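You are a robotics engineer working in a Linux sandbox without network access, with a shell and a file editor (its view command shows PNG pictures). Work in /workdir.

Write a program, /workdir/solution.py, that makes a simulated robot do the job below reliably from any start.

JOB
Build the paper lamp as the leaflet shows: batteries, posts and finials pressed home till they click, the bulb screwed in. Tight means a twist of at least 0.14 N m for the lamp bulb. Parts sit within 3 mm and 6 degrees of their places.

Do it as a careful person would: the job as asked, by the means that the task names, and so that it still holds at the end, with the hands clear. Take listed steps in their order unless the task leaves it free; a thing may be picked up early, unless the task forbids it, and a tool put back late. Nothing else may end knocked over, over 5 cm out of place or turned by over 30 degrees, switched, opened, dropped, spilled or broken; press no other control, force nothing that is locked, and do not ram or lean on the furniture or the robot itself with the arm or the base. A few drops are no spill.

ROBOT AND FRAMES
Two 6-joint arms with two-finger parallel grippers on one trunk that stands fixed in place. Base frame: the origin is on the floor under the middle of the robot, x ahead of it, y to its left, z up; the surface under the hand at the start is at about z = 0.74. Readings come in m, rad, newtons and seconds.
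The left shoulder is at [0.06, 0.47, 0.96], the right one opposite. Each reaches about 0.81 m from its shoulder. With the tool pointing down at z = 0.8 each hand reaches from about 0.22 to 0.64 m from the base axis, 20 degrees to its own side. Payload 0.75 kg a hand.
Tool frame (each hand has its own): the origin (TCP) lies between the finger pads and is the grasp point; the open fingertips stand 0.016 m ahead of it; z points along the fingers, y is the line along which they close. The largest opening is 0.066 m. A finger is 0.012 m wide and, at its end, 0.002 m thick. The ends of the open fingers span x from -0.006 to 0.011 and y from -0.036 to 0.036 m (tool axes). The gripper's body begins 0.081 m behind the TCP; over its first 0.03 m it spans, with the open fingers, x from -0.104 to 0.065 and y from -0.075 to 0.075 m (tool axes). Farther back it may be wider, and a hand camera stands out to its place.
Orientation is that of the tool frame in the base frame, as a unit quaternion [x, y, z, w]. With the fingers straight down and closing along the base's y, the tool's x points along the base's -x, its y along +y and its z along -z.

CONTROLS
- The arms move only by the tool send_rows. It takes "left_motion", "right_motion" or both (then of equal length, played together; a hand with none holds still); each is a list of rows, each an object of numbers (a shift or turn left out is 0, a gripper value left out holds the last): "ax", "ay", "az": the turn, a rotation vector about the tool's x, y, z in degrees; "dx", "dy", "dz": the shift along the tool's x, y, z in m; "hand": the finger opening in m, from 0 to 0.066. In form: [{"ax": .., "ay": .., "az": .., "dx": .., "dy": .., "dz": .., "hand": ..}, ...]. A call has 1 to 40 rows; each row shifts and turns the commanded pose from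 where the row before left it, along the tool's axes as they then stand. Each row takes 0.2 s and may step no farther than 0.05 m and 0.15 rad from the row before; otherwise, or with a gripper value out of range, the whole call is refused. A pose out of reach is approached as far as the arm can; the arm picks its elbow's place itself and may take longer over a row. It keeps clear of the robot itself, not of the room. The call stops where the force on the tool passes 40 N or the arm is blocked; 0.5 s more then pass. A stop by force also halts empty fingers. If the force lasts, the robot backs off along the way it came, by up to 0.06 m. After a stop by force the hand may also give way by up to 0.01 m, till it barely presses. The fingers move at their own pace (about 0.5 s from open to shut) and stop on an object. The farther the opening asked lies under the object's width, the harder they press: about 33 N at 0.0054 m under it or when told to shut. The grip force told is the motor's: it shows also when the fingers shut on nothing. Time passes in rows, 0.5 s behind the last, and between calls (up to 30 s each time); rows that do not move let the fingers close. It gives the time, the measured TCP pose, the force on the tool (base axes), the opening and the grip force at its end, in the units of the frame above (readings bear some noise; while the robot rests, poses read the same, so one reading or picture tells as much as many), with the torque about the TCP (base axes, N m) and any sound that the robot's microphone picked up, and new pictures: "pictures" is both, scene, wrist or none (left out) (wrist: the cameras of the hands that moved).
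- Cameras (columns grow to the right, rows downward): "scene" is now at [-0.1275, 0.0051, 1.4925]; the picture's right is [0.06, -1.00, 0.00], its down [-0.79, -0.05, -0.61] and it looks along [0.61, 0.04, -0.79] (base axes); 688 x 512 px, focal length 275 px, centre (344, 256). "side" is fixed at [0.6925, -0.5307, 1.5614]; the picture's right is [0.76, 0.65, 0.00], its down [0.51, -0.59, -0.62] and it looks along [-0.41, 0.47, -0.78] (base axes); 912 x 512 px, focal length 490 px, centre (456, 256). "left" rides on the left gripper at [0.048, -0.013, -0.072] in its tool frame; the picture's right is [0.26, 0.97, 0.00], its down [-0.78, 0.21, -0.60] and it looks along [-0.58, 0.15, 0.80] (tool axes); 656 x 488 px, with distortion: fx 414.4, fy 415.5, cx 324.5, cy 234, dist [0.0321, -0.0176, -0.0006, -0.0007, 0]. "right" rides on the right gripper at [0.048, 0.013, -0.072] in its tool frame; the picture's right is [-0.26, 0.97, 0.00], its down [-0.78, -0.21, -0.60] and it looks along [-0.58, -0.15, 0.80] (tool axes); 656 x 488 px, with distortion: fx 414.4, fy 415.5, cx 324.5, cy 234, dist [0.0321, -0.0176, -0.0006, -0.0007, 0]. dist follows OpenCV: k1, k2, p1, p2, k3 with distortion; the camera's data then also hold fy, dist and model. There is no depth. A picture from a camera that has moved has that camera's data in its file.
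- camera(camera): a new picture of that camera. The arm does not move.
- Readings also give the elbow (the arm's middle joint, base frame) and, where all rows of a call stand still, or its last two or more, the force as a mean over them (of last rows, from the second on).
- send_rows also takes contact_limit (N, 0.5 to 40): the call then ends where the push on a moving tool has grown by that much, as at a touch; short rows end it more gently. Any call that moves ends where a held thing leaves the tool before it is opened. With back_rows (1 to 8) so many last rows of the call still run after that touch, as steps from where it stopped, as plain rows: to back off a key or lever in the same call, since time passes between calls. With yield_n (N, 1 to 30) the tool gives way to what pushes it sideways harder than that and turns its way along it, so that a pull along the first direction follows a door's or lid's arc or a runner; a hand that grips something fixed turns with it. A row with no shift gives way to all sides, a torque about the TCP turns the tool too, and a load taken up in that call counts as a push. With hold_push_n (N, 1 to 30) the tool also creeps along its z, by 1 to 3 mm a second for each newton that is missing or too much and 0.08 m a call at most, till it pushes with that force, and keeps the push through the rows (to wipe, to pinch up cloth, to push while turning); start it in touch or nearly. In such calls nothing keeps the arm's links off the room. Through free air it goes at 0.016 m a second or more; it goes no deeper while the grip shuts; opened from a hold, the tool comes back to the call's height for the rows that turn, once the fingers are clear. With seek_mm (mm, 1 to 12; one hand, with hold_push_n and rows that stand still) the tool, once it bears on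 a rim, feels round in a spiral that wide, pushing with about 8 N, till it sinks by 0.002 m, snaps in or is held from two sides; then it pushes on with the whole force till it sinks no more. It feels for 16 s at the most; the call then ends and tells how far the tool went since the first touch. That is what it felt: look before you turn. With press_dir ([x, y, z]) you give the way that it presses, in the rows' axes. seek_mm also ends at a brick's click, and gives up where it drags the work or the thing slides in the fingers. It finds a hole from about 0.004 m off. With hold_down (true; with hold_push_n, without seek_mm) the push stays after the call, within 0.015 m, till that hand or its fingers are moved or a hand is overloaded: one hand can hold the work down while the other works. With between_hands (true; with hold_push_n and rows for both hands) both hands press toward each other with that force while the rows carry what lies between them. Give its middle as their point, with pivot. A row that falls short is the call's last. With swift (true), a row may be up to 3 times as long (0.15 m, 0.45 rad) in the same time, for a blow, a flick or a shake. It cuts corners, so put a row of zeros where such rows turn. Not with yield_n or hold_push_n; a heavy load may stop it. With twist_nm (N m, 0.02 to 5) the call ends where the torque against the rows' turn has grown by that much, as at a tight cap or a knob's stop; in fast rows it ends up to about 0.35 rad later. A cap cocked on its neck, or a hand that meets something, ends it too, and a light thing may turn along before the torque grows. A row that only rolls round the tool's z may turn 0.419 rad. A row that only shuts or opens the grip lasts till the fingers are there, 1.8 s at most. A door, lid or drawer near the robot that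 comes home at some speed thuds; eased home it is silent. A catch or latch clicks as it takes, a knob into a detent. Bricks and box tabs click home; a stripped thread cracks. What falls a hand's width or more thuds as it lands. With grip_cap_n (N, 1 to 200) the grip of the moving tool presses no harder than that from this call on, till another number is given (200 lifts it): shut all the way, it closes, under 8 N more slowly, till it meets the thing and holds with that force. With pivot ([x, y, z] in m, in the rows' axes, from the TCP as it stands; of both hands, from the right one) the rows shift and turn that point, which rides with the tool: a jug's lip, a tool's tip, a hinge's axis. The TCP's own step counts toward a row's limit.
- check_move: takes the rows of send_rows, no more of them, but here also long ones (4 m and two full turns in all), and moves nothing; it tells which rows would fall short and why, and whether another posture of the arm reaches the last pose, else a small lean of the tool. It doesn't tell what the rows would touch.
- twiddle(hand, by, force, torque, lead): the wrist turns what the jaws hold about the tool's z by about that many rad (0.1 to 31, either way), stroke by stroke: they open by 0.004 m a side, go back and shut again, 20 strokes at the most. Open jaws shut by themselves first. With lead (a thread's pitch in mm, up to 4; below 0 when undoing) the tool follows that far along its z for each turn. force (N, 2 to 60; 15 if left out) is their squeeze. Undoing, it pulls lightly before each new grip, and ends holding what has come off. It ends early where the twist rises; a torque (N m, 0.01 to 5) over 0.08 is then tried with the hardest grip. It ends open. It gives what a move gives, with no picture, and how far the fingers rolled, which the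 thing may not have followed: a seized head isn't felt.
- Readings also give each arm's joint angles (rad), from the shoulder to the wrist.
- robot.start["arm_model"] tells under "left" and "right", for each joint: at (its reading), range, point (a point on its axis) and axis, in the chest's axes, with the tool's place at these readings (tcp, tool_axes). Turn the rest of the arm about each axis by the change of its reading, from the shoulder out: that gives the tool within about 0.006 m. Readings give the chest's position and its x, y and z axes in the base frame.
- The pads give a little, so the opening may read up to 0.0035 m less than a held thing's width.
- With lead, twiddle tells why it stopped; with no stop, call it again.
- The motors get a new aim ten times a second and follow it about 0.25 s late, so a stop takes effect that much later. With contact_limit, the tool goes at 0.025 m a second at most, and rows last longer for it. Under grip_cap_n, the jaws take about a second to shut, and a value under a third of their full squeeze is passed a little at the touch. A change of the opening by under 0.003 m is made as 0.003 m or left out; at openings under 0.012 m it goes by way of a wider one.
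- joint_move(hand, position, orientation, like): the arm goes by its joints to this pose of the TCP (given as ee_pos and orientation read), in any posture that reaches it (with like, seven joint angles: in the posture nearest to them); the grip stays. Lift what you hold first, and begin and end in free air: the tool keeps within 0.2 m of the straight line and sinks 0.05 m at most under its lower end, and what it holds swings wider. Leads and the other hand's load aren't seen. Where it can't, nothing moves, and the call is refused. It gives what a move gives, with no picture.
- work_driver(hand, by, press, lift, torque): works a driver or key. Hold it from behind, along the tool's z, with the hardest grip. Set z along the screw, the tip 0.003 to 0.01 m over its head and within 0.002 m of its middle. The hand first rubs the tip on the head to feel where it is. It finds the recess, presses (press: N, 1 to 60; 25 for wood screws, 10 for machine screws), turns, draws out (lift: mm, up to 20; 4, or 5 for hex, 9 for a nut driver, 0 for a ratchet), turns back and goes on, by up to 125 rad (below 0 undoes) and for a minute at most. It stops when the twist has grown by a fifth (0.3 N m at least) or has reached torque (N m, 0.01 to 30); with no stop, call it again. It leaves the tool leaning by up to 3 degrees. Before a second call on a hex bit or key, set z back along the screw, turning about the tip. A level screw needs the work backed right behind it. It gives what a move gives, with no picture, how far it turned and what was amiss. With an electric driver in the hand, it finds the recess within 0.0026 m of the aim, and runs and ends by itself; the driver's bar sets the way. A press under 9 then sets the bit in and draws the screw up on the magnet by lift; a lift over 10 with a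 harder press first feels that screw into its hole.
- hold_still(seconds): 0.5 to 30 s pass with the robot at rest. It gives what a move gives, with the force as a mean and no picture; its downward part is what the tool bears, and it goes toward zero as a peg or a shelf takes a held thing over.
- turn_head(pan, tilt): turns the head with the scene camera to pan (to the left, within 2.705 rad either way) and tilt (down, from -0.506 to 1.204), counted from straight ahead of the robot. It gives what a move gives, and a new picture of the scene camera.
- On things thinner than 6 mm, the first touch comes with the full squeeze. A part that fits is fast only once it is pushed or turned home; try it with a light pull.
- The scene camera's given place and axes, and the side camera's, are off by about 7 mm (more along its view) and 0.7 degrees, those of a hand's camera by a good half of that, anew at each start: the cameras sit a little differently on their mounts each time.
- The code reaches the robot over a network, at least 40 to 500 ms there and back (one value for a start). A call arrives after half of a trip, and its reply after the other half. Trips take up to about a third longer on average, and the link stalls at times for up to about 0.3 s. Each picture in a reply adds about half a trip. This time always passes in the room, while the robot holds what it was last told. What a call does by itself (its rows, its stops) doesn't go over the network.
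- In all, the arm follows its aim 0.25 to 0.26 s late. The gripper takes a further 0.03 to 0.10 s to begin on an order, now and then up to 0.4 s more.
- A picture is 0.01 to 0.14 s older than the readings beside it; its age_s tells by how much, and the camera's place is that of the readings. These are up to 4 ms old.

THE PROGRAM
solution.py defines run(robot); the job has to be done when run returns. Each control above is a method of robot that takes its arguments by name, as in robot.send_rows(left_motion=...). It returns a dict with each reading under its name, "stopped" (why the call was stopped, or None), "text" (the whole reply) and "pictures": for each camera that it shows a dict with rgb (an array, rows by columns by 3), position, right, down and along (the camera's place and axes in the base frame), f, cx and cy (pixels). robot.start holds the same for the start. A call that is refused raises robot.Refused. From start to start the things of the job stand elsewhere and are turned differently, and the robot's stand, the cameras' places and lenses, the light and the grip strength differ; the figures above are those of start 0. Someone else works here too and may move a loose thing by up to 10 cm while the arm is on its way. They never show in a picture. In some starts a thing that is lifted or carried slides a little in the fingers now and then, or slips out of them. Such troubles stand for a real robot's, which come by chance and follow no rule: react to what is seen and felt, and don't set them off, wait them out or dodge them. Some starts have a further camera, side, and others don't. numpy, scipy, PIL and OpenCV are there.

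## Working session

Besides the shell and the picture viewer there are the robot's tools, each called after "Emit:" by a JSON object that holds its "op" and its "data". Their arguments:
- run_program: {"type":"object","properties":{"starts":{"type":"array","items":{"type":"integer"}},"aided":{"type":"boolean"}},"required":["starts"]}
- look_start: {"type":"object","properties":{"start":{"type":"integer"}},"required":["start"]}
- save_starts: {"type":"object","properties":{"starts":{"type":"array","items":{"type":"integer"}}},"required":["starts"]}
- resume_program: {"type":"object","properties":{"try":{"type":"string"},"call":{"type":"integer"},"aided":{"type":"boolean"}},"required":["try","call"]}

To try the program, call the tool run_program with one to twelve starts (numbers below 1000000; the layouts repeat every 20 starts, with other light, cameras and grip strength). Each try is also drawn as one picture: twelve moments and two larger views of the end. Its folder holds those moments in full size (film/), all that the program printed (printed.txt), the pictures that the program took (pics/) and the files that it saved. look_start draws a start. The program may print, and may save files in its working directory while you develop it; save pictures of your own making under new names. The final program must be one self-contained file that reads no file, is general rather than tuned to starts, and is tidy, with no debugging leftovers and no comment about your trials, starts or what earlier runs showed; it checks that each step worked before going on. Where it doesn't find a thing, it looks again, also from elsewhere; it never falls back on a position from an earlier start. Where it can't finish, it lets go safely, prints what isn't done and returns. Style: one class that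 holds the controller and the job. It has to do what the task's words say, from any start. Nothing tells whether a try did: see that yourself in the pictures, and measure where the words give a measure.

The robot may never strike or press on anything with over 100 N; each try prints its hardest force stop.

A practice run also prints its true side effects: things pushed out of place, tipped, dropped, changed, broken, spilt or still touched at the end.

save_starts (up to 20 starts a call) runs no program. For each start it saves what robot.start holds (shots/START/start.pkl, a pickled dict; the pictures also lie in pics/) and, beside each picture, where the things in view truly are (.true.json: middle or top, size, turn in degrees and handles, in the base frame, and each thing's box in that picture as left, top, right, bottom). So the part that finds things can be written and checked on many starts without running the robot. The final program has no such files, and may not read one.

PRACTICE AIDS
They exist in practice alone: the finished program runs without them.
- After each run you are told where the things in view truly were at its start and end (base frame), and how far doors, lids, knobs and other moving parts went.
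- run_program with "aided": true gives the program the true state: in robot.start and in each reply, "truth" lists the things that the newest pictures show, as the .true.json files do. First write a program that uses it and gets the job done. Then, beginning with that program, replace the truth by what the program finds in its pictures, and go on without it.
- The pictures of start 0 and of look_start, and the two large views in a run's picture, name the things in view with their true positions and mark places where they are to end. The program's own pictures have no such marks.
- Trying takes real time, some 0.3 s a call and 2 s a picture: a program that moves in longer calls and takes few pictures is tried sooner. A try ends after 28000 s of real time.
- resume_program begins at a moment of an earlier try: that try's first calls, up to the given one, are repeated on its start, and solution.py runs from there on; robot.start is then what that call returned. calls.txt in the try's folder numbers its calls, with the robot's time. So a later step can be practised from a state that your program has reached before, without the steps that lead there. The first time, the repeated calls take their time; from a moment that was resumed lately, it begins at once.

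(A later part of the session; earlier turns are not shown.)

```bash
cd /workdir && wc src/core.py src/job.py && sed -n 1,330p src/core.py
```

```text
  580  3575 31530 src/core.py
  623  3903 34829 src/job.py
 1203  7478 66359 total


# ---------------------------------------------------------------- the controller and the job

TABLE_HEIGHT = 0.749
ROOT, ZERO, FLEX, WOBBLE = slice(0, 6), slice(6, 12), slice(12, 15), slice(15, 21)
WOBBLE_SIGMAS = np.array([0.0005] * 3 + [0.002] * 3)
FIT_FLOOR = np.array([0.0001] * 3 + [0.0007] * 3)
SURVEY = [(-0.03, 0.05, 0.33, 0.7, 1.0), (0, 0, 0.25, 1.5, 0.9), (0, 0, 0.25, 0.0, 0.8), (-0.15, 0, 0.28, 0.4, 1.3),
          (-0.15, 0.25, 0.33, 0.0, 1.45), (-0.02, 0.25, 0.3, -0.5, 1.1), (-0.02, 0.33, 0.3, 1.0, 1.1)]
MEETING_PLACES = [(x, y, z) for x in (-0.16, -0.08) for y in (-0.06, 0.04) for z in (0.08, 0.16, 0.24)]
PARKED = np.array([0.75, -0.45, 1.75, 0.0, 1.65, 0.4])


def camera_pose(picture):
    u, _, vt = np.linalg.svd(np.array([picture['right'], picture['down'], picture['along']]).T)
    return pose(u @ vt, picture['position'])


class LampBuilder:
    def __init__(self, robot):
        self.robot = robot
        self.rng = np.random.default_rng(0)
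        self.covariance = np.zeros((0, 0))
        self.frames = []
        self.stand = shift(-0.5, 0, -TABLE_HEIGHT)
        self.arms = self.left, self.right = [self.make_arm(name) for name in SIDE]
        self.fixtures = [node(model=GROUND), node(model=HOLDERS)]
        self.parts = []
        self.base = None
        self.clicked = False
        self.setbacks = 0
        self.berth = 0.018
        self.take_readings(robot.start)

    # ------------------------------------------------------------ what is known, and how well

    def enlist(self, covariance):
        """Makes room in the filter for further unknowns and tells where they are."""
        slot = len(self.covariance) + np.arange(len(covariance))
        self.covariance = np.pad(self.covariance, (0, len(slot)))
        self.covariance[np.ix_(slot, slot)] = covariance
        return slot

    def doubt(self, frame, covariance):
        """Forgets how well the place of a frame was known."""
        if frame.slot is None:
            frame.slot = self.enlist(covariance)
            self.frames.append(frame)
        self.covariance[frame.slot] = self.covariance[:, frame.slot] = 0
        self.covariance[np.ix_(frame.slot, frame.slot)] = covariance + 1e-10 * np.eye(6)

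    def loosen(self, frame, covariance):
        """Allows for a frame having moved a little."""
        self.covariance[np.ix_(frame.slot, frame.slot)] += covariance

    def make_arm(self, name):
        start, side = self.robot.start, SIDE[name]
        build = start['arm_model'][name]
        shoulder = shift(*np.add(start['chest position'], build['point'][1]))
        read = pose(Rotation.from_quat(start[name + '_orientation']).as_matrix(), start[name + '_ee_pos'])
        read[:3, :3] = forward(side, np.delete(build['at'], 2))[:3, :3]
        mount = inverse(read) @ camera_pose(start['pictures'][name])
        tool = node(model=GRIPPER)
        arm = Record(name=name, side=side, shoulder=shoulder, mount=mount, tool=tool, camera=node(mount.copy(), tool),
                     fingers=[node(parent=tool, model=one) for one in FINGERS], errors=np.zeros(21), held=None, course=[],
                     joints=np.delete(build['at'], 2), aim=np.delete(build['at'], 2), anchored=False, width=OPEN,
                     learnt=np.zeros((2, 6)), grips=None, stuck=0)
        arm.slot = self.enlist(variances([0.014, 0.014, 0.005], [0.008, 0.008, 0.012], [0.018, 0.01, 0.01, 0.04, 0.025, 0.03],
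                                         [0.003, 0.01, 0.01], WOBBLE_SIGMAS))
        self.doubt(arm.camera, variances([0.0035] * 3, [0.006] * 3))
        return arm

    def root(self, arm):
        return self.stand @ arm.shoulder @ nudge(arm.errors[ROOT])

    def joint_errors(self, arm, q):
        return arm.errors[ZERO] + np.r_[0, 0, arm.errors[FLEX] * weight_torques(arm.side, q)[2:5], 0]

    def tool_at(self, arm, q):
        """Where the tool truly is when the joints read so."""
        return self.root(arm) @ forward(arm.side, q + self.joint_errors(arm, q)) @ nudge(arm.errors[WOBBLE])

    def joints_for(self, arm, T):
        """What the joints read when the tool truly is there."""
        true = backward(arm.side, inverse(self.root(arm)) @ T @ inverse(nudge(arm.errors[WOBBLE])))
        read = true - self.joint_errors(arm, true - arm.errors[ZERO])
        return read if true[2] > ELBOW_OFFSET + 0.05 else np.r_[read[:2], 0, read[3:]]

    def set_joints(self, arm, q):
        """Takes a new reading of the joints; what was learnt of the tool's small local error fades with the way."""
        kept = np.exp(-np.abs(q - arm.joints).max() / 0.5 - 0.02)
        slot = arm.slot[WOBBLE]
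        arm.errors[WOBBLE] *= kept
        self.covariance[slot] *= kept
        self.covariance[:, slot] *= kept
        self.covariance[slot, slot] += (1 - kept ** 2) * WOBBLE_SIGMAS ** 2
        arm.joints = q
        arm.tool.T = self.tool_at(arm, q)

    def listen(self, reply):
        for line in reply.get('text', '').splitlines():
            for sound in line.partition('heard:')[2].replace(',', ' ').split():
                self.clicked = 'snap' in sound or 'click' in sound or (self.clicked and 'pop' not in sound)

    def take_readings(self, reply):
        self.listen(reply)
        for arm in self.arms:
            q = np.delete(reply[arm.name + '_joint angles'], 2)
            miss = reply[arm.name + '_ee_pos'] - (arm.shoulder @ forward(arm.side, q))[:3, 3]
            J = jacobian(arm.side, q)[:3]
            self.set_joints(arm, q + J.T @ np.linalg.solve(J @ J.T + 0.003 * np.eye(3), miss))
            arm.width = reply[arm.name + '_grip_width']
            for side, one in zip((-1, 1), arm.fingers):
                one.T = shift(0, side * arm.width / 2, 0)

    def sensitivity(self, free):
        """How a step of each of these frames follows from the filter's unknowns."""
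        G = np.zeros((6 * len(free), len(self.covariance)))
        for k, frame in enumerate(free):
            rows = G[6 * k:6 * k + 6]
            arm = next((arm for arm in self.arms if arm.tool is frame), None)
            if arm is None:
                rows[:, frame.slot] = np.eye(6)
                continue
            q = arm.joints + self.joint_errors(arm, arm.joints)
            T = forward(arm.side, q)
            J = adjoint(pose(T[:3, :3].T)) @ jacobian(arm.side, q)
            rows[:, arm.slot] = np.c_[adjoint(inverse(T)), J, (J * weight_torques(arm.side, q))[:, 2:5], np.eye(6)]
        return G

    def uncertainty(self, free):
        G = self.sensitivity(free)
        return G @ self.covariance @ G.T

    def absorb(self, free, start, posterior):
        """Takes a fit of the free frames, begun at these poses, into the filter."""
        G = self.sensitivity(free)
        prior, unit = G @ self.covariance @ G.T, np.eye(len(G))
        step = np.concatenate([offset(T, frame.T) for T, frame in zip(start, free)])
        information = np.linalg.inv(posterior) - np.linalg.inv(prior)
        floor = np.linalg.inv(unit + information * np.tile(FIT_FLOOR, len(free)) ** 2)
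        gain = self.covariance @ G.T @ np.linalg.inv(unit + floor @ information @ prior) @ floor
        change = gain @ np.linalg.solve(posterior, step)
        self.covariance -= gain @ information @ G @ self.covariance
        self.covariance = (self.covariance + self.covariance.T) / 2
        for T, frame in zip(start, free):
            frame.T = T
        for frame in self.frames:
            frame.T = frame.T @ nudge(change[frame.slot])
        for arm in self.arms:
            arm.errors += change[arm.slot]
            arm.tool.T = self.tool_at(arm, arm.joints)

    def holder(self, part):
        return next((arm for arm in self.arms if arm.held is part), None)

    def add_part(self, kind, T, covariance, loose=False):
        part = node(T, model=kind)
        vars(part).update(loose=loose, origin=T, astray=False, clicked=False, pushes=0, done=False)
        self.doubt(part, covariance)
        self.parts.append(part)
        return part

    def resting_doubt(self, kind, T, across, turn):
        """The covariance of a part that rests on something level."""
        A = adjoint(inverse(T) @ pose(at=apply(T, kind.heart)))
        return A @ variances(across, across, 0.001, 0.04, 0.04, turn) @ A.T

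    def pad_doubt(self, part, slide, turn, across=0.0001, twist=0.002):
        """The covariance of a part that may have slid and turned between the pads."""
        A = adjoint(inverse(part.T) @ shift(*PAD))
        return A @ variances(slide, across, slide, twist, turn, twist) @ A.T

    # ------------------------------------------------------------ seeing

    def bodies(self):
        return self.fixtures + self.parts + [body for arm in self.arms for body in (arm.tool, *arm.fingers)]

    def snap(self, arm):
        reply = self.robot.camera(camera=arm.name)
        self.listen(reply)
        picture = reply['pictures'][arm.name]
        self.set_joints(arm, backward(arm.side, inverse(arm.shoulder) @ camera_pose(picture) @ inverse(arm.mount)))
        view = make_view(picture, arm.camera)
        view.arm = arm
        return view

    def scene(self, view, traced, without=None):
        return view, [body for body in self.bodies() if body is not view.arm.tool and body is not without], traced

    def refit(self, scenes, free, sought=(), least=0.4, reaches=(6, 4, 2.5)):
        """Fits the free frames to the scenes, and keeps the fit if the pictures bear it out.

        Each of sought is a frame that may be far off, with the bodies by which it is found."""
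        start, covariance = [frame.T.copy() for frame in free], self.uncertainty(free)
        for frame, marks in sought:
            sights = [edges(view, shown, [body for body in shown if marks(body)]) for view, shown, _ in scenes]
            search(sights, [frame], self.uncertainty([frame]), self.rng)
        result = fit(scenes, free, start, covariance, reaches)
        result.good = support(result)[0] > least
        if result.good:
            self.absorb(free, start, result.covariance)
        else:
            for T, frame in zip(start, free):
                frame.T = T
        return result

    def register(self, views, focus=()):
        """Improves the places of the hands and the parts by these views; those in focus may be far off."""
        landmarks = self.fixtures + [part for part in self.parts if not self.holder(part) and not among(part, focus)]
        sought = [(view.arm.tool, lambda body: among(body, landmarks)) for view in views
                  if np.diag(self.uncertainty([view.arm.tool]))[3:].max() > 0.006 ** 2]
        sought += [(part, lambda body, part=part: body is part) for part in focus]
        scenes = [self.scene(view, self.fixtures + self.parts + self.other(view.arm).fingers) for view in views]
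        return self.refit(scenes, [arm.tool for arm in self.arms] + [view.camera for view in views] + self.parts, sought)

    def measure_mount(self, arm):
        """Finds how the camera sits on the hand from the outlines of the fingers at several openings."""
        scenes = []
        for width in (0.02, 0.04, OPEN):
            self.send(arm, [{'hand': width}])
            fingers = [node(one.T, arm.tool, one.model) for one in arm.fingers]
            scenes.append((self.snap(arm), fingers, fingers))
        for _ in range(4):
            result = self.refit(scenes, [arm.camera], [(arm.camera, lambda body: True)], 0.7, (10, 6, 4, 2.5))
            if result.good:
                break
        return result

    def look(self, *arms, focus=()):
        return self.register([self.snap(arm) for arm in arms], focus)

    @staticmethod
    def borne_out(result, part, least):
        share, amount = support(result, [part])
        return result.good and share > least and amount > 6

    def wanted(self):
        return [kind for kind, count in STOCK if sum(part.model is kind for part in self.parts) < count]

    def landing(self, eye, ray):
        """Where a line of sight passes just over the base, the mat or the table, and the height of that ground."""
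        for ground, middle, half in ((BASE_TOP, self.base.T, (0.076, 0.076)), (0.0, shift(-0.07, 0, 0), (0.17, 0.41))):
            spot = eye + ray * (ground + 0.01 - eye[2]) / min(ray[2], -1e-6)
            if (np.abs(apply(inverse(middle), spot)[:2]) < half).all():
                return spot, ground
        return spot, TABLE_TOP

    def balance(self, view):
        """Sets the view's white balance by the mat. Gives a grid of pixels, and the model's material and body at each."""
        grid = np.stack(np.meshgrid(*(np.arange(1.0, n - 1, 3) for n in view.size)), -1)
        bodies = self.scene(view, [])[1]
        _, material, _, owner = (a.reshape(*grid.shape[:2], -1)[..., 0] for a in cast(view, bodies, grid.reshape(-1, 2)))
        mat = material == MATERIAL['mat']
        view.balance = np.median(sample(view.tone, grid)[mat], 0) if mat.sum() > 300 else None
        return grid, material, owner

    def discover(self, view):
        """Seeks the missing parts in patches of their colour that the model does not explain."""
        C = placed(view.camera)
        for kind in self.wanted():
            grid, material, owner = self.balance(view)
            if view.balance is None:
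                return
            on_base = (owner == len(self.fixtures)) & (material == MATERIAL['wood']) & (kind.colour != 'wood')
            mask = unlikeness(view, grid).argmin(-1) == MATERIAL[kind.colour]
            mask &= on_base | np.isin(material, (MATERIAL['mat'], MATERIAL['table']))
            mask = cv2.morphologyEx(mask.astype(np.uint8), cv2.MORPH_OPEN, np.ones((2, 2), np.uint8), anchor=(0, 0))
            _, _, stats, middles = cv2.connectedComponentsWithStats(mask)
            for area, middle in sorted(zip(stats[1:, 4], middles[1:] * 3 + 2.5), key=lambda patch: -patch[0])[:12]:
                ray = C[:3, :3] @ np.r_[(middle - view.centre) / view.f, 1]
                spot, _ = self.landing(C[:3, 3], ray)
                size = area * (3 * (spot - C[:3, 3]) @ C[:3, 2] / view.f[0]) ** 2 / kind.area
                if -0.3 < spot[0] < 0.16 and -0.55 < spot[1] < 0.45 and 0.25 < size < 2.5 and among(kind, self.wanted()):
                    best = self.guesses(view, kind, ray)[0]
                    if best.sure:
                        self.add_part(kind, best.T, self.resting_doubt(kind, best.T, 0.0015, 0.05), loose=True)

    def guesses(self, view, kind, ray, without=None):
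        """A part fitted to the picture in each way of resting on this line of sight, the best first."""
        bodies, eye, found = self.scene(view, [], without)[1], placed(view.camera)[:3, 3], []
        spot, ground = self.landing(eye, ray)
        patch = surround(view, bodies, spot, kind.radius + 0.012)
        for R, height, turns in kind.rests:
            heart = eye + ray * (ground + height - eye[2]) / ray[2]

            def trial(x):
                return node(pose(rz(x[2]) @ R, heart + [x[0], x[1], 0]) @ shift(*-np.array(kind.heart)), model=kind)

            def gain(x):
                return explains(patch, trial(x))[0]

            x = np.array([0, 0, max(turns, key=lambda turn: gain((0, 0, turn)))], float)
            x = climb(gain, x, np.array([0.004, 0.004, 0.16 * (len(turns) > 1)]))
            for end_for_end in (0, np.pi) if turns is ALL_WAYS else (0,):
                guess = trial(x + [0, 0, end_for_end])
                covariance = self.resting_doubt(kind, guess.T, 0.003, 0.1) + 1e-9 * np.eye(6)
                share, _ = support(fit([(view, bodies + [guess], [guess])], [guess], [guess.T.copy()], covariance))
                gained, shown, whole = explains(patch, guess)
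                found.append(Record(T=guess.T, merit=gained * (1 + share), share=share,
                                    sure=share > 0.62 and shown > 0.8 * whole and gained > 0.45 * shown))
        found.sort(key=lambda guess: -guess.merit)
        self.note('guesses', kind.name, found[0].T[:3, 3], found[0].sure, *[f'{g.T[:3, 2].round(1)} {g.merit:.0f} {g.share:.2f}' for g in found[:3]])
        return found

    def scan(self, arm):
        """Looks for the missing parts."""
        result = self.look(arm)
        if result.good:
            self.discover(result.sights[0].view)

    def reconsider(self, view, part):
        """Sees in a close picture whether a loose part rests another way round than was thought."""
        self.balance(view)
        if view.balance is None:
            return False
        kind, eye = part.model, placed(view.camera)[:3, 3]
        guesses = self.guesses(view, kind, apply(part.T, kind.heart) - eye, part)
        same = max([guess.merit for guess in guesses if guess.T[:3, 2] @ part.T[:3, 2] > 0.8], default=0)
        if not guesses[0].sure or guesses[0].merit < 1.02 * same:
            return False
        part.T = guesses[0].T
        self.doubt(part, self.resting_doubt(kind, part.T, 0.0015, 0.05))
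        return True

    def note(self, *things):
        pass

    def note_play(self, *things):
```

```bash
cd /workdir && sed -n 330,580p src/core.py
```

```text
    def note_play(self, *things):
        pass

    def fit_kit(self, picture):
        """The kit's pose in the robot's frame as the head camera's picture shows it, and how well that is borne out."""
        kit = node(shift(0.5, 0, TABLE_HEIGHT))
        view = make_view(picture, node(camera_pose(picture)))
        layout = [node(T, kit, kind) for kind, T in [(GROUND, pose()), (HOLDERS, pose())] + LAYOUT]
        hands = [node(inverse(self.stand) @ placed(body), None, body.model) for body in self.bodies()[len(self.fixtures):]]
        seen = edges(view, layout, layout)
        pick = self.rng.choice(np.flatnonzero(seen.differs), 300)
        points = np.array([apply(layout[body].T, point) for body, point in zip(seen.body[pick], seen.local[pick])])
        places = np.stack(np.meshgrid(np.arange(0.3, 0.71, 0.012), np.arange(-0.25, 0.25, 0.012), TABLE_HEIGHT), -1).reshape(-1, 3)
        tone, trials = cv2.GaussianBlur(view.tone, (0, 0), 1.5), []
        for turn in np.arange(-0.45, 0.46, 0.05):
            uv = pixels(view, apply(inverse(view.camera.T), places[:, None] + points @ rz(turn).T))
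            scores = contrast(tone, uv, seen, pick, 3).mean(1)
            trials.append((scores.max(), pose(rz(turn), places[scores.argmax()])))
        kit.T = max(trials, key=lambda trial: trial[0])[1]
        free, start = [kit, view.camera], [kit.T.copy(), view.camera.T.copy()]
        covariance = variances([0.02, 0.02, 0.005, 1e-4, 1e-4, 0.05], [0.005, 0.005, 0.008], [0.01] * 3)
        search([edges(view, layout + hands, layout)], free, covariance, self.rng)
        share, _ = support(fit([(view, layout + hands, layout)], free, start, covariance, reaches=(3, 2.5, 2)))
        self.note('kit', kit.T[:3, 3], share)
        return kit.T, share

    def locate_kit(self):
        """Finds the kit with the head camera, and so the robot's place in the kit's frame."""
        fits = [self.fit_kit(self.robot.camera(camera='scene')['pictures']['scene'])]
        for pan, tilt in ((0.0, 1.0), (0.3, 0.85), (-0.3, 0.85)):
            if fits[-1][1] < 0.68:
                fits.append(self.fit_kit(self.robot.turn_head(pan=pan, tilt=tilt)['pictures']['scene']))
        kit, share = max(fits, key=lambda found: found[1])
        if share < 0.5:
            raise RuntimeError('the kit is not in sight')
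        self.stand = inverse(kit)
        for kind, T in LAYOUT:
            self.add_part(kind, T.copy(), variances(kind.play))
        self.base = self.parts[0]
        for arm in self.arms:
            arm.tool.T = self.tool_at(arm, arm.joints)

    # ------------------------------------------------------------ moving

    def play(self, arm, path, width=None, rest=0, force=0.0, free=True):
        """Sends the arm through these joint readings, aiming past each by what weight and friction take.

        The force (one for all, or one for each step) is pressed straight down with. In free air a stop is a
        setback, and the miss of a slow move is learnt."""
        aim, reached, lag, way, rows = arm.aim, arm.joints, arm.aim - arm.joints, np.zeros(6), []
        arm.learnt *= np.exp(-2 * np.abs(path[-1] - reached).max())
        for q, push in zip(path, np.broadcast_to(force, len(path))):
            low, high = lags(arm.side, q) + arm.learnt
            load, step = -push * jacobian(arm.side, q)[2] / STIFFNESS, q - reached
            going = (np.abs(step) > WORTH_TURNING_BACK) | (step * way > 0)
            way, reached = np.where(going, np.sign(step), way), np.where(going, q, reached)
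            lag = np.clip((low + high) / 2 + load if push else lag, low, high)
            lag = np.where(going, np.where(way > 0, high, low), lag)
            rows += rows_between(arm.side, aim, reached + lag + load)
            aim = reached + lag + load
        rows += [{} for _ in range(rest)]
        if width is not None:
            rows[0]['hand'] = float(width)
        arm.aim = aim
        self.note_play(arm, path, free)
        reply = self.send(arm, rows)
        if free and reply['stopped']:
            raise RuntimeError(f'the {arm.name} arm was stopped')
        if free and rest:
            arm.learnt = np.clip(arm.learnt + 0.3 * (reached - arm.joints) * [way < 0, way > 0], -0.006, 0.006)
        return reply

    def send(self, arm, rows, **options):
        for first in range(0, len(rows), 40):
            try:
                reply = self.robot.send_rows(**{arm.name + '_motion': rows[first:first + 40]}, pictures='none', **options)
            except self.robot.Refused:
                arm.aim, arm.anchored = arm.joints, False
                raise
            self.take_readings(reply)
            short = 'out of reach' in reply['text']
            if short or reply['stopped'] or 'is now the measured one' in reply['text']:
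                arm.aim, arm.anchored = arm.joints, False
                self.berth += 0.005 * ("robot's body" in reply['text'])
                if short:
                    raise RuntimeError(f'the {arm.name} arm fell short')
                break
        return reply

    def anchor(self, arm):
        """Sets the robot's aim outright, so that the rows, which only tell steps, go on from a known pose."""
        T = arm.shoulder @ forward(arm.side, arm.aim)
        with suppress(self.robot.Refused):
            self.take_readings(self.robot.joint_move(
                hand=arm.name, position=T[:3, 3].tolist(), orientation=Rotation.from_matrix(T[:3, :3]).as_quat().tolist(),
                like=np.insert(arm.aim, 2, 0).tolist()))
            arm.anchored = True

    def relax(self, arm):
        """Takes all push off the arm, so that it neither presses nor creeps."""
        aim, arm.aim = arm.aim, arm.joints + lags(arm.side, arm.joints).mean(0)
        self.send(arm, rows_between(arm.side, aim, arm.aim))

    def line(self, arm, start, goal, step=0.01):
        """Joint readings along a straight way of the tool."""
        turn, way = offset(start, goal)[3:], goal[:3, 3] - start[:3, 3]
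        count = int(max(np.linalg.norm(way), 0.12 * np.linalg.norm(turn)) / step + 1)
        path = np.array([self.joints_for(arm, pose(start[:3, :3] @ expm(turn * t), start[:3, 3] + way * t))
                         for t in np.linspace(0, 1, count + 1)])
        if min(map(slack, path[1:])) < -0.04 or np.abs(np.diff(path, axis=0)).max() > 0.6:
            raise RuntimeError('a straight way is out of reach')
        return path[1:]

    def glide(self, arm, *goals, step=0.01, **options):
        return self.play(arm, np.vstack([self.line(arm, *leg, step) for leg in zip((arm.tool.T, *goals), goals)]), **options)

    def settle(self, arm, goal):
        """Moves the tool till its pads are near enough to their goal."""
        for tolerance in (0.0012, 0.0015, 0.002):
            self.glide(arm, goal, rest=1)
            if np.linalg.norm((apply(goal, PAD) - apply(arm.tool.T, PAD)) * [1, 1, 0.8]) < tolerance:
                break

    def surroundings(self, arm, without=(), other_arm=True):
        other = self.other(arm)
        things = [(placed(body), body.model.boxes) for body in self.fixtures + self.parts
                  if not among(body, without) and body is not arm.held and (other_arm or body is not other.held)]
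        things.append((LEAFLET, [box(0.02, 0, 0.18, 0.04, 0.5, 0.4)]))
        things.append((self.root(arm) @ inverse(arm.shoulder) @ shift(self.berth, 0, self.berth), [PLATFORM]))
        if other_arm:
            for T, q in [(other.tool.T, other.joints)] + [(T, self.joints_for(other, T)) for T in other.course]:
                things += hand_boxes(T, other.width)
                things += [(pose(at=middle), [box(0, 0, 0, 0.1, 0.1, 0.1, 0.05)]) for middle in self.forearm(other, q)]
        return obstacles(things)

    def other(self, arm):
        return self.left if arm is self.right else self.right

    def forearm(self, arm, q):
        points = apply(self.root(arm), chain(arm.side, q + arm.errors[ZERO])[1])
        return np.linspace(points[2], points[3], 7)

    def skin(self, arm, width=None):
        """Spheres on the fingers and on what they hold, in the tool's frame."""
        spheres = [fingers_skin(arm.width if width is None else width)]
        if arm.held is not None:
            spheres.append(moved(arm.held.T, shell(arm.held.model.boxes, 0.012)))
        return np.vstack(spheres)

    def clearance(self, arm, q, things, skin, T=None):
        T = self.tool_at(arm, q) if T is None else T
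        return min(gap(moved(T, skin), things), gap(moved(T, GRIPPER_SKIN), things),
                   gap(np.c_[self.forearm(arm, q), np.full(7, 0.04)], things))

    def route(self, arm, goal, things, skin):
        """Joint readings that lead clear of things to the goal, closer together where the way is narrow."""
        start = arm.joints
        ends = [(self.tool_at(arm, q)[:3, 3], self.clearance(arm, q, things, skin)) for q in (start, goal)]

        def leg(a, b, margin):
            span = max(np.linalg.norm(jacobian(arm.side, q)[:3] @ (b - a)) + 0.12 * np.abs(b - a)[3:].sum() for q in (a, b))
            span = max(span, 0.33 * np.linalg.norm(offset(forward(arm.side, a), forward(arm.side, b))[3:]), 1e-6)
            path, t, room = [], 0.0, self.clearance(arm, a, things, skin)
            while t < 1:
                t = min(t + np.clip(0.9 * room, 0.006, 0.045) / span, 1.0)
                path.append(a + t * (b - a))
                T = self.tool_at(arm, path[-1])
                room = self.clearance(arm, path[-1], things, skin, T)
                if room < min(margin, *(0.8 * least - 0.001 + 0.1 * np.linalg.norm(T[:3, 3] - at) for at, least in ends)):
                    return None
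            return path

        def raised(q, height):
            T = shift(0, 0, height) @ self.tool_at(arm, q)
            inward = (self.root(arm)[:3, 3] - T[:3, 3]) * [1, 1, 0]
            options = (self.joints_for(arm, shift(*(k * inward)) @ T) for k in (0, 0.03, 0.07, 0.12, 0.2))
            return next((via for via in options if slack(via) > 0), q)

        def follow(corners, margin):
            path = []
            for a, b in zip(corners, corners[1:]):
                steps = leg(a, b, margin)
                if steps is None:
                    return None
                path += steps + steps[-1:]
            return path[:-1]

        def detours(margin):
            yield [start, goal]
            for height in (0.03, 0.06, 0.1, 0.15, 0.2):
                a, b = raised(start, height), raised(goal, height)
                yield from ([start, b, goal], [start, a, goal], [start, a, b, goal])
            trees = [[start]], [[goal]]
            for turn in range(160):
                tree, facing = trees[turn % 2], trees[1 - turn % 2]
                way = tree[int(len(tree) * self.rng.random() ** 0.5)]
                via = raised(way[-1], self.rng.uniform(0, 0.06))
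                via = via + self.rng.uniform(0, 0.6) * (PARKED - via) + self.rng.normal(0, 0.3 * self.rng.random(), 6)
                if slack(via) > 0 and leg(way[-1], via, margin):
                    tree.append(way + [via])
                    rest = min(facing, key=lambda other: np.abs(other[-1] - via)[:3].sum())
                    if leg(via, rest[-1], margin):
                        yield (tree[-1] + rest[::-1])[::-1 if turn % 2 else 1]

        paths = (follow(corners, margin) for margin in (0.025, 0.01) for corners in detours(margin))
        return next((path for path in paths if path is not None), None)

    def travel(self, arm, goal, width=None):
        """Takes the arm through free air to these joint readings, with the other arm out of the way if need be."""
        skin = self.skin(arm) if width is None else np.vstack([self.skin(arm), self.skin(arm, width)])
        things, other = self.surroundings(arm), self.other(arm)
        movable = not other.course and np.abs(other.joints - PARKED).max() > 0.1 and goal is not PARKED
        blocked = movable and self.clearance(arm, goal, things, skin) < min(
            0.012, self.clearance(arm, goal, self.surroundings(arm, other_arm=False), skin) - 1e-6)
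        path = None if blocked else self.route(arm, goal, things, skin)
        if path is None and movable:
            self.travel(other, PARKED)
            path = self.route(arm, goal, self.surroundings(arm), skin)
        if path is None:
            raise RuntimeError('no free way for the arm')
        self.play(arm, path, width)
        if not arm.anchored:
            self.anchor(arm)

    def vantage(self, arm, points, distance, liking, without=()):
        """Joint readings from which the arm's camera sees these points, in the direction that is liked best."""
        target, options = np.mean(points, 0), []
        wrist, shoulder = apply(inverse(arm.camera.T), (0, 0, -HAND)), self.root(arm)[:3, 3]
        for heading, pitch, roll, farther in self.rng.uniform((-np.pi, 0.05, -np.pi, 0), (np.pi, 1.55, np.pi, 1), (6000, 4)):
            axes = rz(heading) @ ry(np.pi / 2 + pitch) @ rz(roll)
            eye = target - distance * (1 + farther ** 2) * axes[:, 2]
            if np.linalg.norm(eye + axes @ wrist - shoulder) < UPPER_ARM + FOREARM - 0.008:
                options.append((liking(axes[:, 2]) - 0.6 * farther ** 2, pose(axes, eye) @ inverse(arm.camera.T)))
            if len(options) == 700:
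                break
        options = [(merit, T, self.joints_for(arm, T)) for merit, T in options]
        options = [(merit - 0.06 * np.abs(q - arm.joints).sum(), T, q) for merit, T, q in options if slack(q) > 0.06]
        things, skin, best = self.surroundings(arm, other_arm=bool(self.other(arm).course)), self.skin(arm, OPEN), None
        bodies = [body for body in self.bodies() if not rides_on(body, arm.tool) and not among(body, without)]
        for merit, T, q in sorted(options, key=lambda option: -option[0]):
            if best is not None and merit < best[0]:
                break
            if self.clearance(arm, q, things, skin) > 0.025:
                view = Record(camera=node(T @ arm.camera.T), f=np.full(2, 400.0), centre=np.full(2, 240.0), size=np.full(2, 480))
                ahead = apply(inverse(view.camera.T), points)
                merit -= 3 * np.mean(cast(view, bodies, pixels(view, ahead))[0] < ahead[:, 2] - 0.004)
                if best is None or merit > best[0]:
                    best = merit, q
        if best is None:
            raise RuntimeError('no place to look from')
        return best[1]
```

```bash
cd /workdir && sed -n 1,320p src/job.py
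```

```text
    def park(self, arm):
        if np.abs(arm.joints - PARKED).max() > 0.1:
            self.travel(arm, PARKED)

    # ------------------------------------------------------------ planning

    @property
    def margin(self):
        """The room that a plan has to leave; less after each setback."""
        return 0.0025 * 0.7 ** self.setbacks

    def best_pose(self, arm, poses, kind, rise, things, margin):
        """Of these poses of the tool, the merit and number of the one where a part is best taken or left.

        After setbacks chance has a say, so that other ways get tried."""
        options, best = [], None
        for number, T in enumerate(poses):
            stops = [self.joints_for(arm, T)]
            if slack(stops[0]) > 20 * margin:
                stops += [self.joints_for(arm, near) for near in (T @ shift(0, 0, -BACK), shift(0, 0, rise) @ T)]
                if min(map(slack, stops)) > 20 * margin and np.ptp(stops, axis=0).max() < 1.4:
                    luck = self.rng.normal(0, 0.1 * self.setbacks)
                    options.append((min(*map(slack, stops), 0.4) / 0.4 + 0.2 * slack(stops[0]) + luck, number, stops))
        for ease, number, stops in sorted(options, key=lambda option: -option[0]):
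            if best is not None and ease + 1 < best[0]:
                break
            fingers = moved(shift(*(0.0045 * poses[number][2, :3])), fingers_skin(kind.opening))
            room = min(self.clearance(arm, q, things, fingers) for q in stops)
            if room > margin and (best is None or ease + min(room / 0.008, 1) > best[0]):
                best = ease + min(room / 0.008, 1), number
        return best

    def picks(self, arm, kind, T, choice, things):
        """The grips out of the choice, each turned its best way, with which the arm can take a part that lies at T."""
        found = []
        for bonus, grip in choice:
            turned = [G for G in kind.ways @ grip if abs(T[2] @ G[:, 1]) < kind.askew and T[2] @ G[:, 2] < 0.2]
            best = self.best_pose(arm, [T @ G for G in turned], kind, kind.lift, things, 0.8 * self.margin)
            if best is not None:
                found.append(Record(merit=best[0], arm=arm, grip=turned[best[1]], bonus=bonus))
        return found

    def holds_on(self, part):
        """The ways in which the free hands can take a part."""
        things = self.surroundings(self.left, [part], other_arm=False)
        return [hold for arm in self.arms if arm.held is None
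                for hold in self.picks(arm, part.model, placed(part), part.model.grips, things)]

    def ending(self, arm, part, grip, seat, margin):
        """How well the arm can seat a part that it holds so, and turned which way."""
        kind, things = part.model, self.surroundings(arm, [part], other_arm=False)
        goals = seat @ kind.ways
        best = self.best_pose(arm, [self.base.T @ goal @ grip for goal in goals], kind, kind.hover + 0.02, things, margin)
        return best and (best[0], goals[best[1]])

    def plans(self, part, holds, seat, margin):
        """Ways to get a part to its seat from these holds, each with the step that follows the taking."""
        direct = [Record(merit=hold.merit + hold.bonus + end[0] - 4 * hold.arm.stuck, part=part, hold=hold,
                         step=partial(self.put_in, hold.arm, end[1]))
                  for hold in holds for end in [self.ending(hold.arm, part, hold.grip, seat, margin)] if end]
        if not holds or any(plan.hold.arm.stuck < 2 for plan in direct):
            return direct
        ends = [Record(merit=bonus + end[0], arm=arm, grip=grip) for arm in self.arms for bonus, grip in part.model.grips
                for end in [self.ending(arm, part, grip, seat, self.margin)] if end]
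        holds, ends = (sorted(options, key=lambda option: -option.merit) for options in (holds, ends))
        return (self.plan_rests if part.model.lays else self.plan_passes)(part, holds, ends, margin) or direct

    def resting_places(self, part):
        """Chance poses in which the part could rest on a free spot of the mat."""
        kind, things = part.model, self.surroundings(self.left, [part, self.fixtures[0]], other_arm=False)
        spots = [(x, y) for x in np.arange(-0.215, 0.07, 0.015) for y in np.arange(-0.37, 0.38, 0.015)
                 if gap(np.array([[x, y, 0.02, 0.0], [x, y, 0.04, 0.0]]), things, 0.15) > kind.radius + 0.01]
        for _ in range(3000 * bool(spots)):
            R, height, _ = kind.rests[self.rng.integers(max(kind.lays, 1))]
            yield pose(rz(self.rng.uniform(0, 2 * np.pi)) @ R, (*self.rng.choice(spots), height)) @ shift(*-np.array(kind.heart))

    def layings(self, hold, kind, T, things):
        """The merit and the part's pose, if it can be laid down at T from this hold."""
        squared = pose(rz(np.arctan2(hold.grip[0, 1], hold.grip[1, 1]))) @ hold.grip if len(kind.ways) > 4 else hold.grip
        return [(put.merit, T @ put.grip @ inverse(hold.grip)) for put in self.picks(hold.arm, kind, T, [(0, squared)], things)]

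    def plan_rests(self, part, holds, ends, margin):
        """Ways to lay the part down on the mat so that it can be taken anew with one of these grips."""
        kind, things, plans = part.model, self.surroundings(self.left, [part], other_arm=False), []
        for trial, T in enumerate(self.resting_places(part)):
            if len(plans) * trial > 1500:
                break
            hold = holds[int(len(holds) * self.rng.random() ** 2)]
            for merit, rest in self.layings(hold, kind, T, things):
                later = [pick.merit + end.merit for end in ends[:10] for pick in self.picks(end.arm, kind, T, [(0, end.grip)], things)]
                if later:
                    plans.append(Record(merit=(hold.merit + merit + max(later)) / 2 - 4, part=part, hold=hold,
                                        step=partial(self.lay_down, hold.arm, rest)))
        return plans

    def plan_passes(self, part, holds, ends, margin):
        """Ways to pass the part to the other hand, which takes it with one of these grips."""
        kind, things, plans = part.model, self.surroundings(self.left, [part], other_arm=False), []
        pairs = [(hold, end, grip) for hold in holds for end in ends if end.arm is not hold.arm for grip in kind.ways @ end.grip]
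        taker = np.vstack([fingers_skin(kind.opening), GRIPPER_SKIN])
        for hold, end, grip in sorted(pairs, key=lambda pair: -pair[0].merit - pair[1].merit):
            if hold.grip[:3, 2] @ grip[:3, 2] > 0.5:
                continue
            if gap(moved(grip, taker), obstacles(hand_boxes(hold.grip, kind.opening))) < 0.008 + margin:
                continue
            places = []
            for T in (pose(rz(turn), place) for place in MEETING_PLACES for turn in ALL_WAYS):
                stops = [(arm, self.joints_for(arm, T @ G @ shift(0, 0, -back)))
                         for arm, G in ((hold.arm, hold.grip), (end.arm, grip)) for back in (0, BACK)]
                places.append((min(slack(q) for _, q in stops), T, stops))
            for ease, T, stops in sorted(places, key=lambda place: -place[0])[:12]:
                room = min(gap(moved(T, shell(kind.boxes, 0.02)), things),
                           *(self.clearance(arm, q, things, fingers_skin(kind.opening)) for arm, q in stops))
                if ease > 48 * self.margin and room > 0.02:
                    plans.append(Record(merit=hold.merit + end.merit + min(ease, 0.4) - 4, part=part, hold=hold,
                                        step=partial(self.pass_over, hold.arm, T, grip)))
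                    break
            if len(plans) > 3:
                break
        return plans

    def panel_ease(self, T):
        """The joints' slack at the panel that is hardest to reach when the base lies at T."""
        return min(max(min(slack(self.joints_for(arm, shift(0, 0, height) @ T @ seat @ way @ grip)) for height in (0, PANEL.hover + 0.02))
                       for arm in self.arms for way in PANEL.ways for _, grip in STEEP_PANEL_GRIPS) for seat in PANEL.seats[:1])

    # ------------------------------------------------------------ finding

    def view(self, arm, spot, distance, heading, pitch):
        """Brings the arm's camera to look at a spot, as near to this direction as it gets."""
        wish = rz(heading) @ ry(pitch) @ [1, 0, 0]
        self.travel(arm, self.vantage(arm, [spot], distance, lambda along: 4 * along @ wish), OPEN)

    def visit(self, spot, pitch):
        """Brings a free hand near enough to look at a spot from a chance side, and tells which hand."""
        arm = self.left if spot[1] + self.rng.normal(0, 0.06) > 0 else self.right
        arm = arm if arm.held is None else self.other(arm)
        self.attempt(self.view, arm, spot, 0.25, self.rng.uniform(0, 2 * np.pi), pitch)
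        return arm

    def survey(self):
        """Finds the kit and the loose parts, and learns the arms' errors on the way."""
        self.locate_kit()
        for arm in self.arms:
            self.attempt(self.park, arm)
        for arm in self.arms:
            for number, (x, y, distance, heading, pitch) in enumerate(SURVEY):
                self.attempt(self.view, arm, (x, -arm.side * y, 0.035), distance, arm.side * heading, pitch)
                if number == 0:
                    self.measure_mount(arm)
                self.scan(arm)
            self.attempt(self.park, arm)
        for kind in self.wanted():
            self.search_for(kind)

    def search_for(self, kind, near=()):
        """Looks for a missing part, first at these places, then all over the mat from changing sides."""
        spots = [place[:2] for place in near] * 3 + [(x, y) for y in (0, -0.2, -0.38, 0.2, 0.36) for x in (-0.16, 0.02)] * 2
        for x, y in spots:
            if not among(kind, self.wanted()):
                break
            self.scan(self.visit((x, y, 0.02), 1.25))

    def find_again(self, part, seat):
        """Seeks a part that has gone astray: where it last rested or in its seat if it was over these, else anywhere."""
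        kind, last = part.model, apply(placed(part), part.model.heart)
        part.astray, part.parent = False, None
        goal = self.base.T @ self.nearest_way(part, seat)
        for T, sunk in ((shift(0, 0, 0.003) @ goal, 0.004), (part.origin, 0.001)):
            heart = apply(T, kind.heart)
            for _ in range(3 * (np.hypot(*(heart - last)[:2]) < 0.02)):
                part.T = T
                arm = self.visit(heart + [0, 0, 0.8 * kind.heart[2]], 0.8)
                self.doubt(part, variances(0.001, 0.001, sunk, 0.02, 0.02, 0.02))
                if self.borne_out(self.look(arm, focus=[part]), part, 0.55):
                    part.origin = part.T
                    return
        self.parts = [other for other in self.parts if other is not part]
        self.search_for(kind, [last])

    def see_held(self, arm, slide=0.0003, turn=0.005, alone=False):
        """Finds anew how the part lies in the jaws, allowing for a slight slide and turn, and for a sudden large one."""
        part = arm.held
        if self.has_dropped(arm):
            raise RuntimeError(f'the {part.model.name} slipped out of the jaws')
        self.loosen(part, self.pad_doubt(part, slide, turn))
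        views = [self.snap(one) for one in ([arm] if alone else self.arms)]
        share, amount = support(self.register(views, [part]), [part])
        for slide, turn in ((0.004, 0.08), (0.008, 0.25)):
            if share > (0.75 if slide < 0.005 else 0.45):
                break
            rival, doubt = node(part.T.copy(), arm.tool, part.model), self.pad_doubt(part, slide, turn)
            scenes = [(view, self.scene(view, [], part)[1] + [rival], [rival]) for view in views]
            search([edges(*scene) for scene in scenes], [rival], doubt, self.rng)
            better, more = support(fit(scenes, [rival], [part.T], doubt))
            self.note('rival', share, amount, better, more, (offset(part.T, rival.T) * 1e3).round(1))
            if better > max(share + 0.1, 0.45) and more > 0.6 * amount:
                self.note('JUMP')
                part.T = rival.T
                self.doubt(part, self.pad_doubt(part, 0.001, 0.02, 0.0004, part.model.twist))
                self.register(views, [part])
                break

    def watch(self, arm, goal):
        """Brings the other hand's camera to see the held part enter its seat, from beside this hand."""
        kind, other, across = arm.held.model, self.other(arm), arm.tool.T[:3, 1]
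        arm.course = [self.over(arm, goal, height) for height in np.arange(0, kind.hover, 0.04)]
        marks = apply(self.base.T @ goal, [(x, 0, kind.entry + z) for x in (-kind.span, kind.span) for z in (0.002, 0.015)])
        self.relax(arm)
        try:
            self.travel(other, self.vantage(other, marks, 0.15 + kind.span,
                                            lambda along: 1.5 * abs(along @ across) - 2 * abs(along[2] + 0.45), [arm.held]), OPEN)
        except RuntimeError:
            self.note('no observer')
            self.park(other)
        self.see_held(arm, 0.002, 0.04)

    def nearest_way(self, part, seat):
        R = (inverse(self.base.T) @ placed(part))[:3, :3]
        return max(seat @ part.model.ways, key=lambda goal: (goal[:3, :3] * R).sum())

    def misfit(self, part, seat):
        """How far the part is beside and above its seat and how much it is askew; and whether it is on its way in."""
        D = inverse(self.base.T @ self.nearest_way(part, seat)) @ placed(part)
        beside, above = np.hypot(*D[:2, 3]), D[2, 3]
        askew = np.arccos(min(D[2, 2], 1)) if len(part.model.ways) > 4 else np.linalg.norm(logm(D[:3, :3]))
        if beside < 0.02:
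            self.note('misfit', part.model.name, (D[:3, 3] * 1e3).round(1), (logm(D[:3, :3]) * 1e3).round(0))
        return Record(beside=beside, above=above, askew=askew, inside=above < part.model.entry - 0.003 and beside < 0.005 and askew < 0.2)

    # ------------------------------------------------------------ handling

    @staticmethod
    def has_dropped(arm):
        return arm.held is not None and arm.width < max(0.4 * arm.held.model.width, arm.held.model.width - 0.006)

    def shut(self, arm, kind):
        """Shuts the jaws, and tells whether a part of this kind is between them."""
        arm.grips = kind
        self.send(arm, [{'hand': 0.0}], grip_cap_n=kind.squeeze)
        self.note('closed', arm.width)
        return max(0.4 * kind.width, kind.width - 0.004) < arm.width < kind.width + 0.003

    def grasp(self, arm, part, grip):
        """Comes up to the part, sees that it is there, and shuts the jaws on it."""
        kind, giver = part.model, [one for one in self.arms if one.held is part]
        self.travel(arm, self.joints_for(arm, placed(part) @ grip @ shift(0, 0, -BACK)), kind.opening)
        for back in (BACK, 0.015):
            if back < BACK:
                self.glide(arm, placed(part) @ grip @ shift(0, 0, -back), rest=1)
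            if giver:
                self.see_held(giver[0], 0.001, 0.02)
                continue
            if part.loose:
                self.loosen(part, self.resting_doubt(kind, part.T, 0.002, 0.04))
            result = self.look(arm, focus=[part])
            if not self.borne_out(result, part, 0.4 if part.loose else 0.27):
                part.astray = kind is not BASE
                raise RuntimeError(f'the {kind.name} is not where it was')
            if part.loose and back == BACK and among(kind, (FINIAL, POST)) and self.reconsider(result.sights[0].view, part):
                raise RuntimeError(f'the {kind.name} lies another way round than it seemed')
        self.settle(arm, placed(part) @ grip)
        self.note('at part', arm.name, (apply(arm.tool.T, PAD) - apply(placed(part) @ grip, PAD)) * 1e3)
        if not self.shut(arm, kind):
            part.astray = kind is not BASE and not giver
            raise RuntimeError(f'the jaws missed the {kind.name}')

    def attach(self, arm, part, grip):
        """Enters a part as held. The jaws have centred it and squared it to the pads."""
        pad = shift(*PAD)
        error = offset(arm.tool.T @ pad, placed(part) @ grip @ pad) * [1, 0, 1, 0, 1, 0]
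        part.T, part.parent, arm.held = pad @ nudge(error) @ inverse(grip @ pad), arm.tool, part
        self.doubt(part, self.pad_doubt(part, 0.001, 0.02, 0.0004, part.model.twist))

    def let_go(self, arm):
        """Opens the jaws and draws the hand back along its fingers."""
        self.relax(arm)
        self.send(arm, [{'hand': min(max(arm.grips.opening, arm.width + 0.008), OPEN)}, {}])
        part, arm.held, arm.grips, arm.course, arm.stuck = arm.held, None, None, [], 0
        if part is not None:
            part.T, part.parent, part.clicked = placed(part), None, self.clicked
            self.doubt(part, variances([0.0015] * 3, [0.02] * 3))
        self.attempt(self.glide, arm, arm.tool.T @ shift(0, 0, -BACK))

    def take(self, arm, part, grip):
        self.park(self.other(arm))
        self.grasp(arm, part, grip)
        part.origin, self.clicked = placed(part), False
        self.attach(arm, part, grip)

    def lift(self, arm):
        """Lifts the held part clear of what is round it. If it sticks, it is let go."""
        part, start = arm.held, arm.tool.T.copy()
        things, skin = self.surroundings(arm), moved(placed(part), shell(part.model.boxes, 0.012))
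        height = next((height for height in np.arange(part.model.lift, 0.2, 0.01) if gap(moved(shift(0, 0, height), skin), things) > 0.003
                       or height > part.model.hover + 0.01), part.model.lift)
        for goal in np.linspace(0, height, int(height / 0.02) + 2)[1:]:
            reply = self.glide(arm, shift(0, 0, goal) @ start, step=0.004, free=False)
            self.note('lift', goal, (arm.tool.T - start)[:3, 3] * 1e3, reply[arm.name + '_force'])
            if not self.has_dropped(arm) and (reply['stopped'] or arm.tool.T[2, 3] < start[2, 3] + goal - 0.009):
                self.glide(arm, start, step=0.004, free=False)
                self.let_go(arm)
                part.astray = True
                raise RuntimeError(f'the {part.model.name} sticks')
            if self.has_dropped(arm):
                break
        self.see_held(arm, 0.001, 0.03, alone=True)

    def lay_down(self, arm, rest):
        part = arm.held
        self.travel(arm, self.joints_for(arm, shift(0, 0, part.model.lift) @ rest @ inverse(part.T)))
        self.see_held(arm, 0.001, 0.03, alone=True)
        self.glide(arm, shift(0, 0, 0.008) @ rest @ inverse(part.T), free=False)
        self.glide(arm, shift(0, 0, -0.002) @ rest @ inverse(part.T), step=0.003, rest=1, free=False)
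        self.let_go(arm)
        part.T, part.origin, part.loose = rest, rest, True
        self.doubt(part, self.resting_doubt(part.model, rest, 0.003, 0.08))
        part.astray = not self.borne_out(self.look(arm, focus=[part]), part, 0.4)
```

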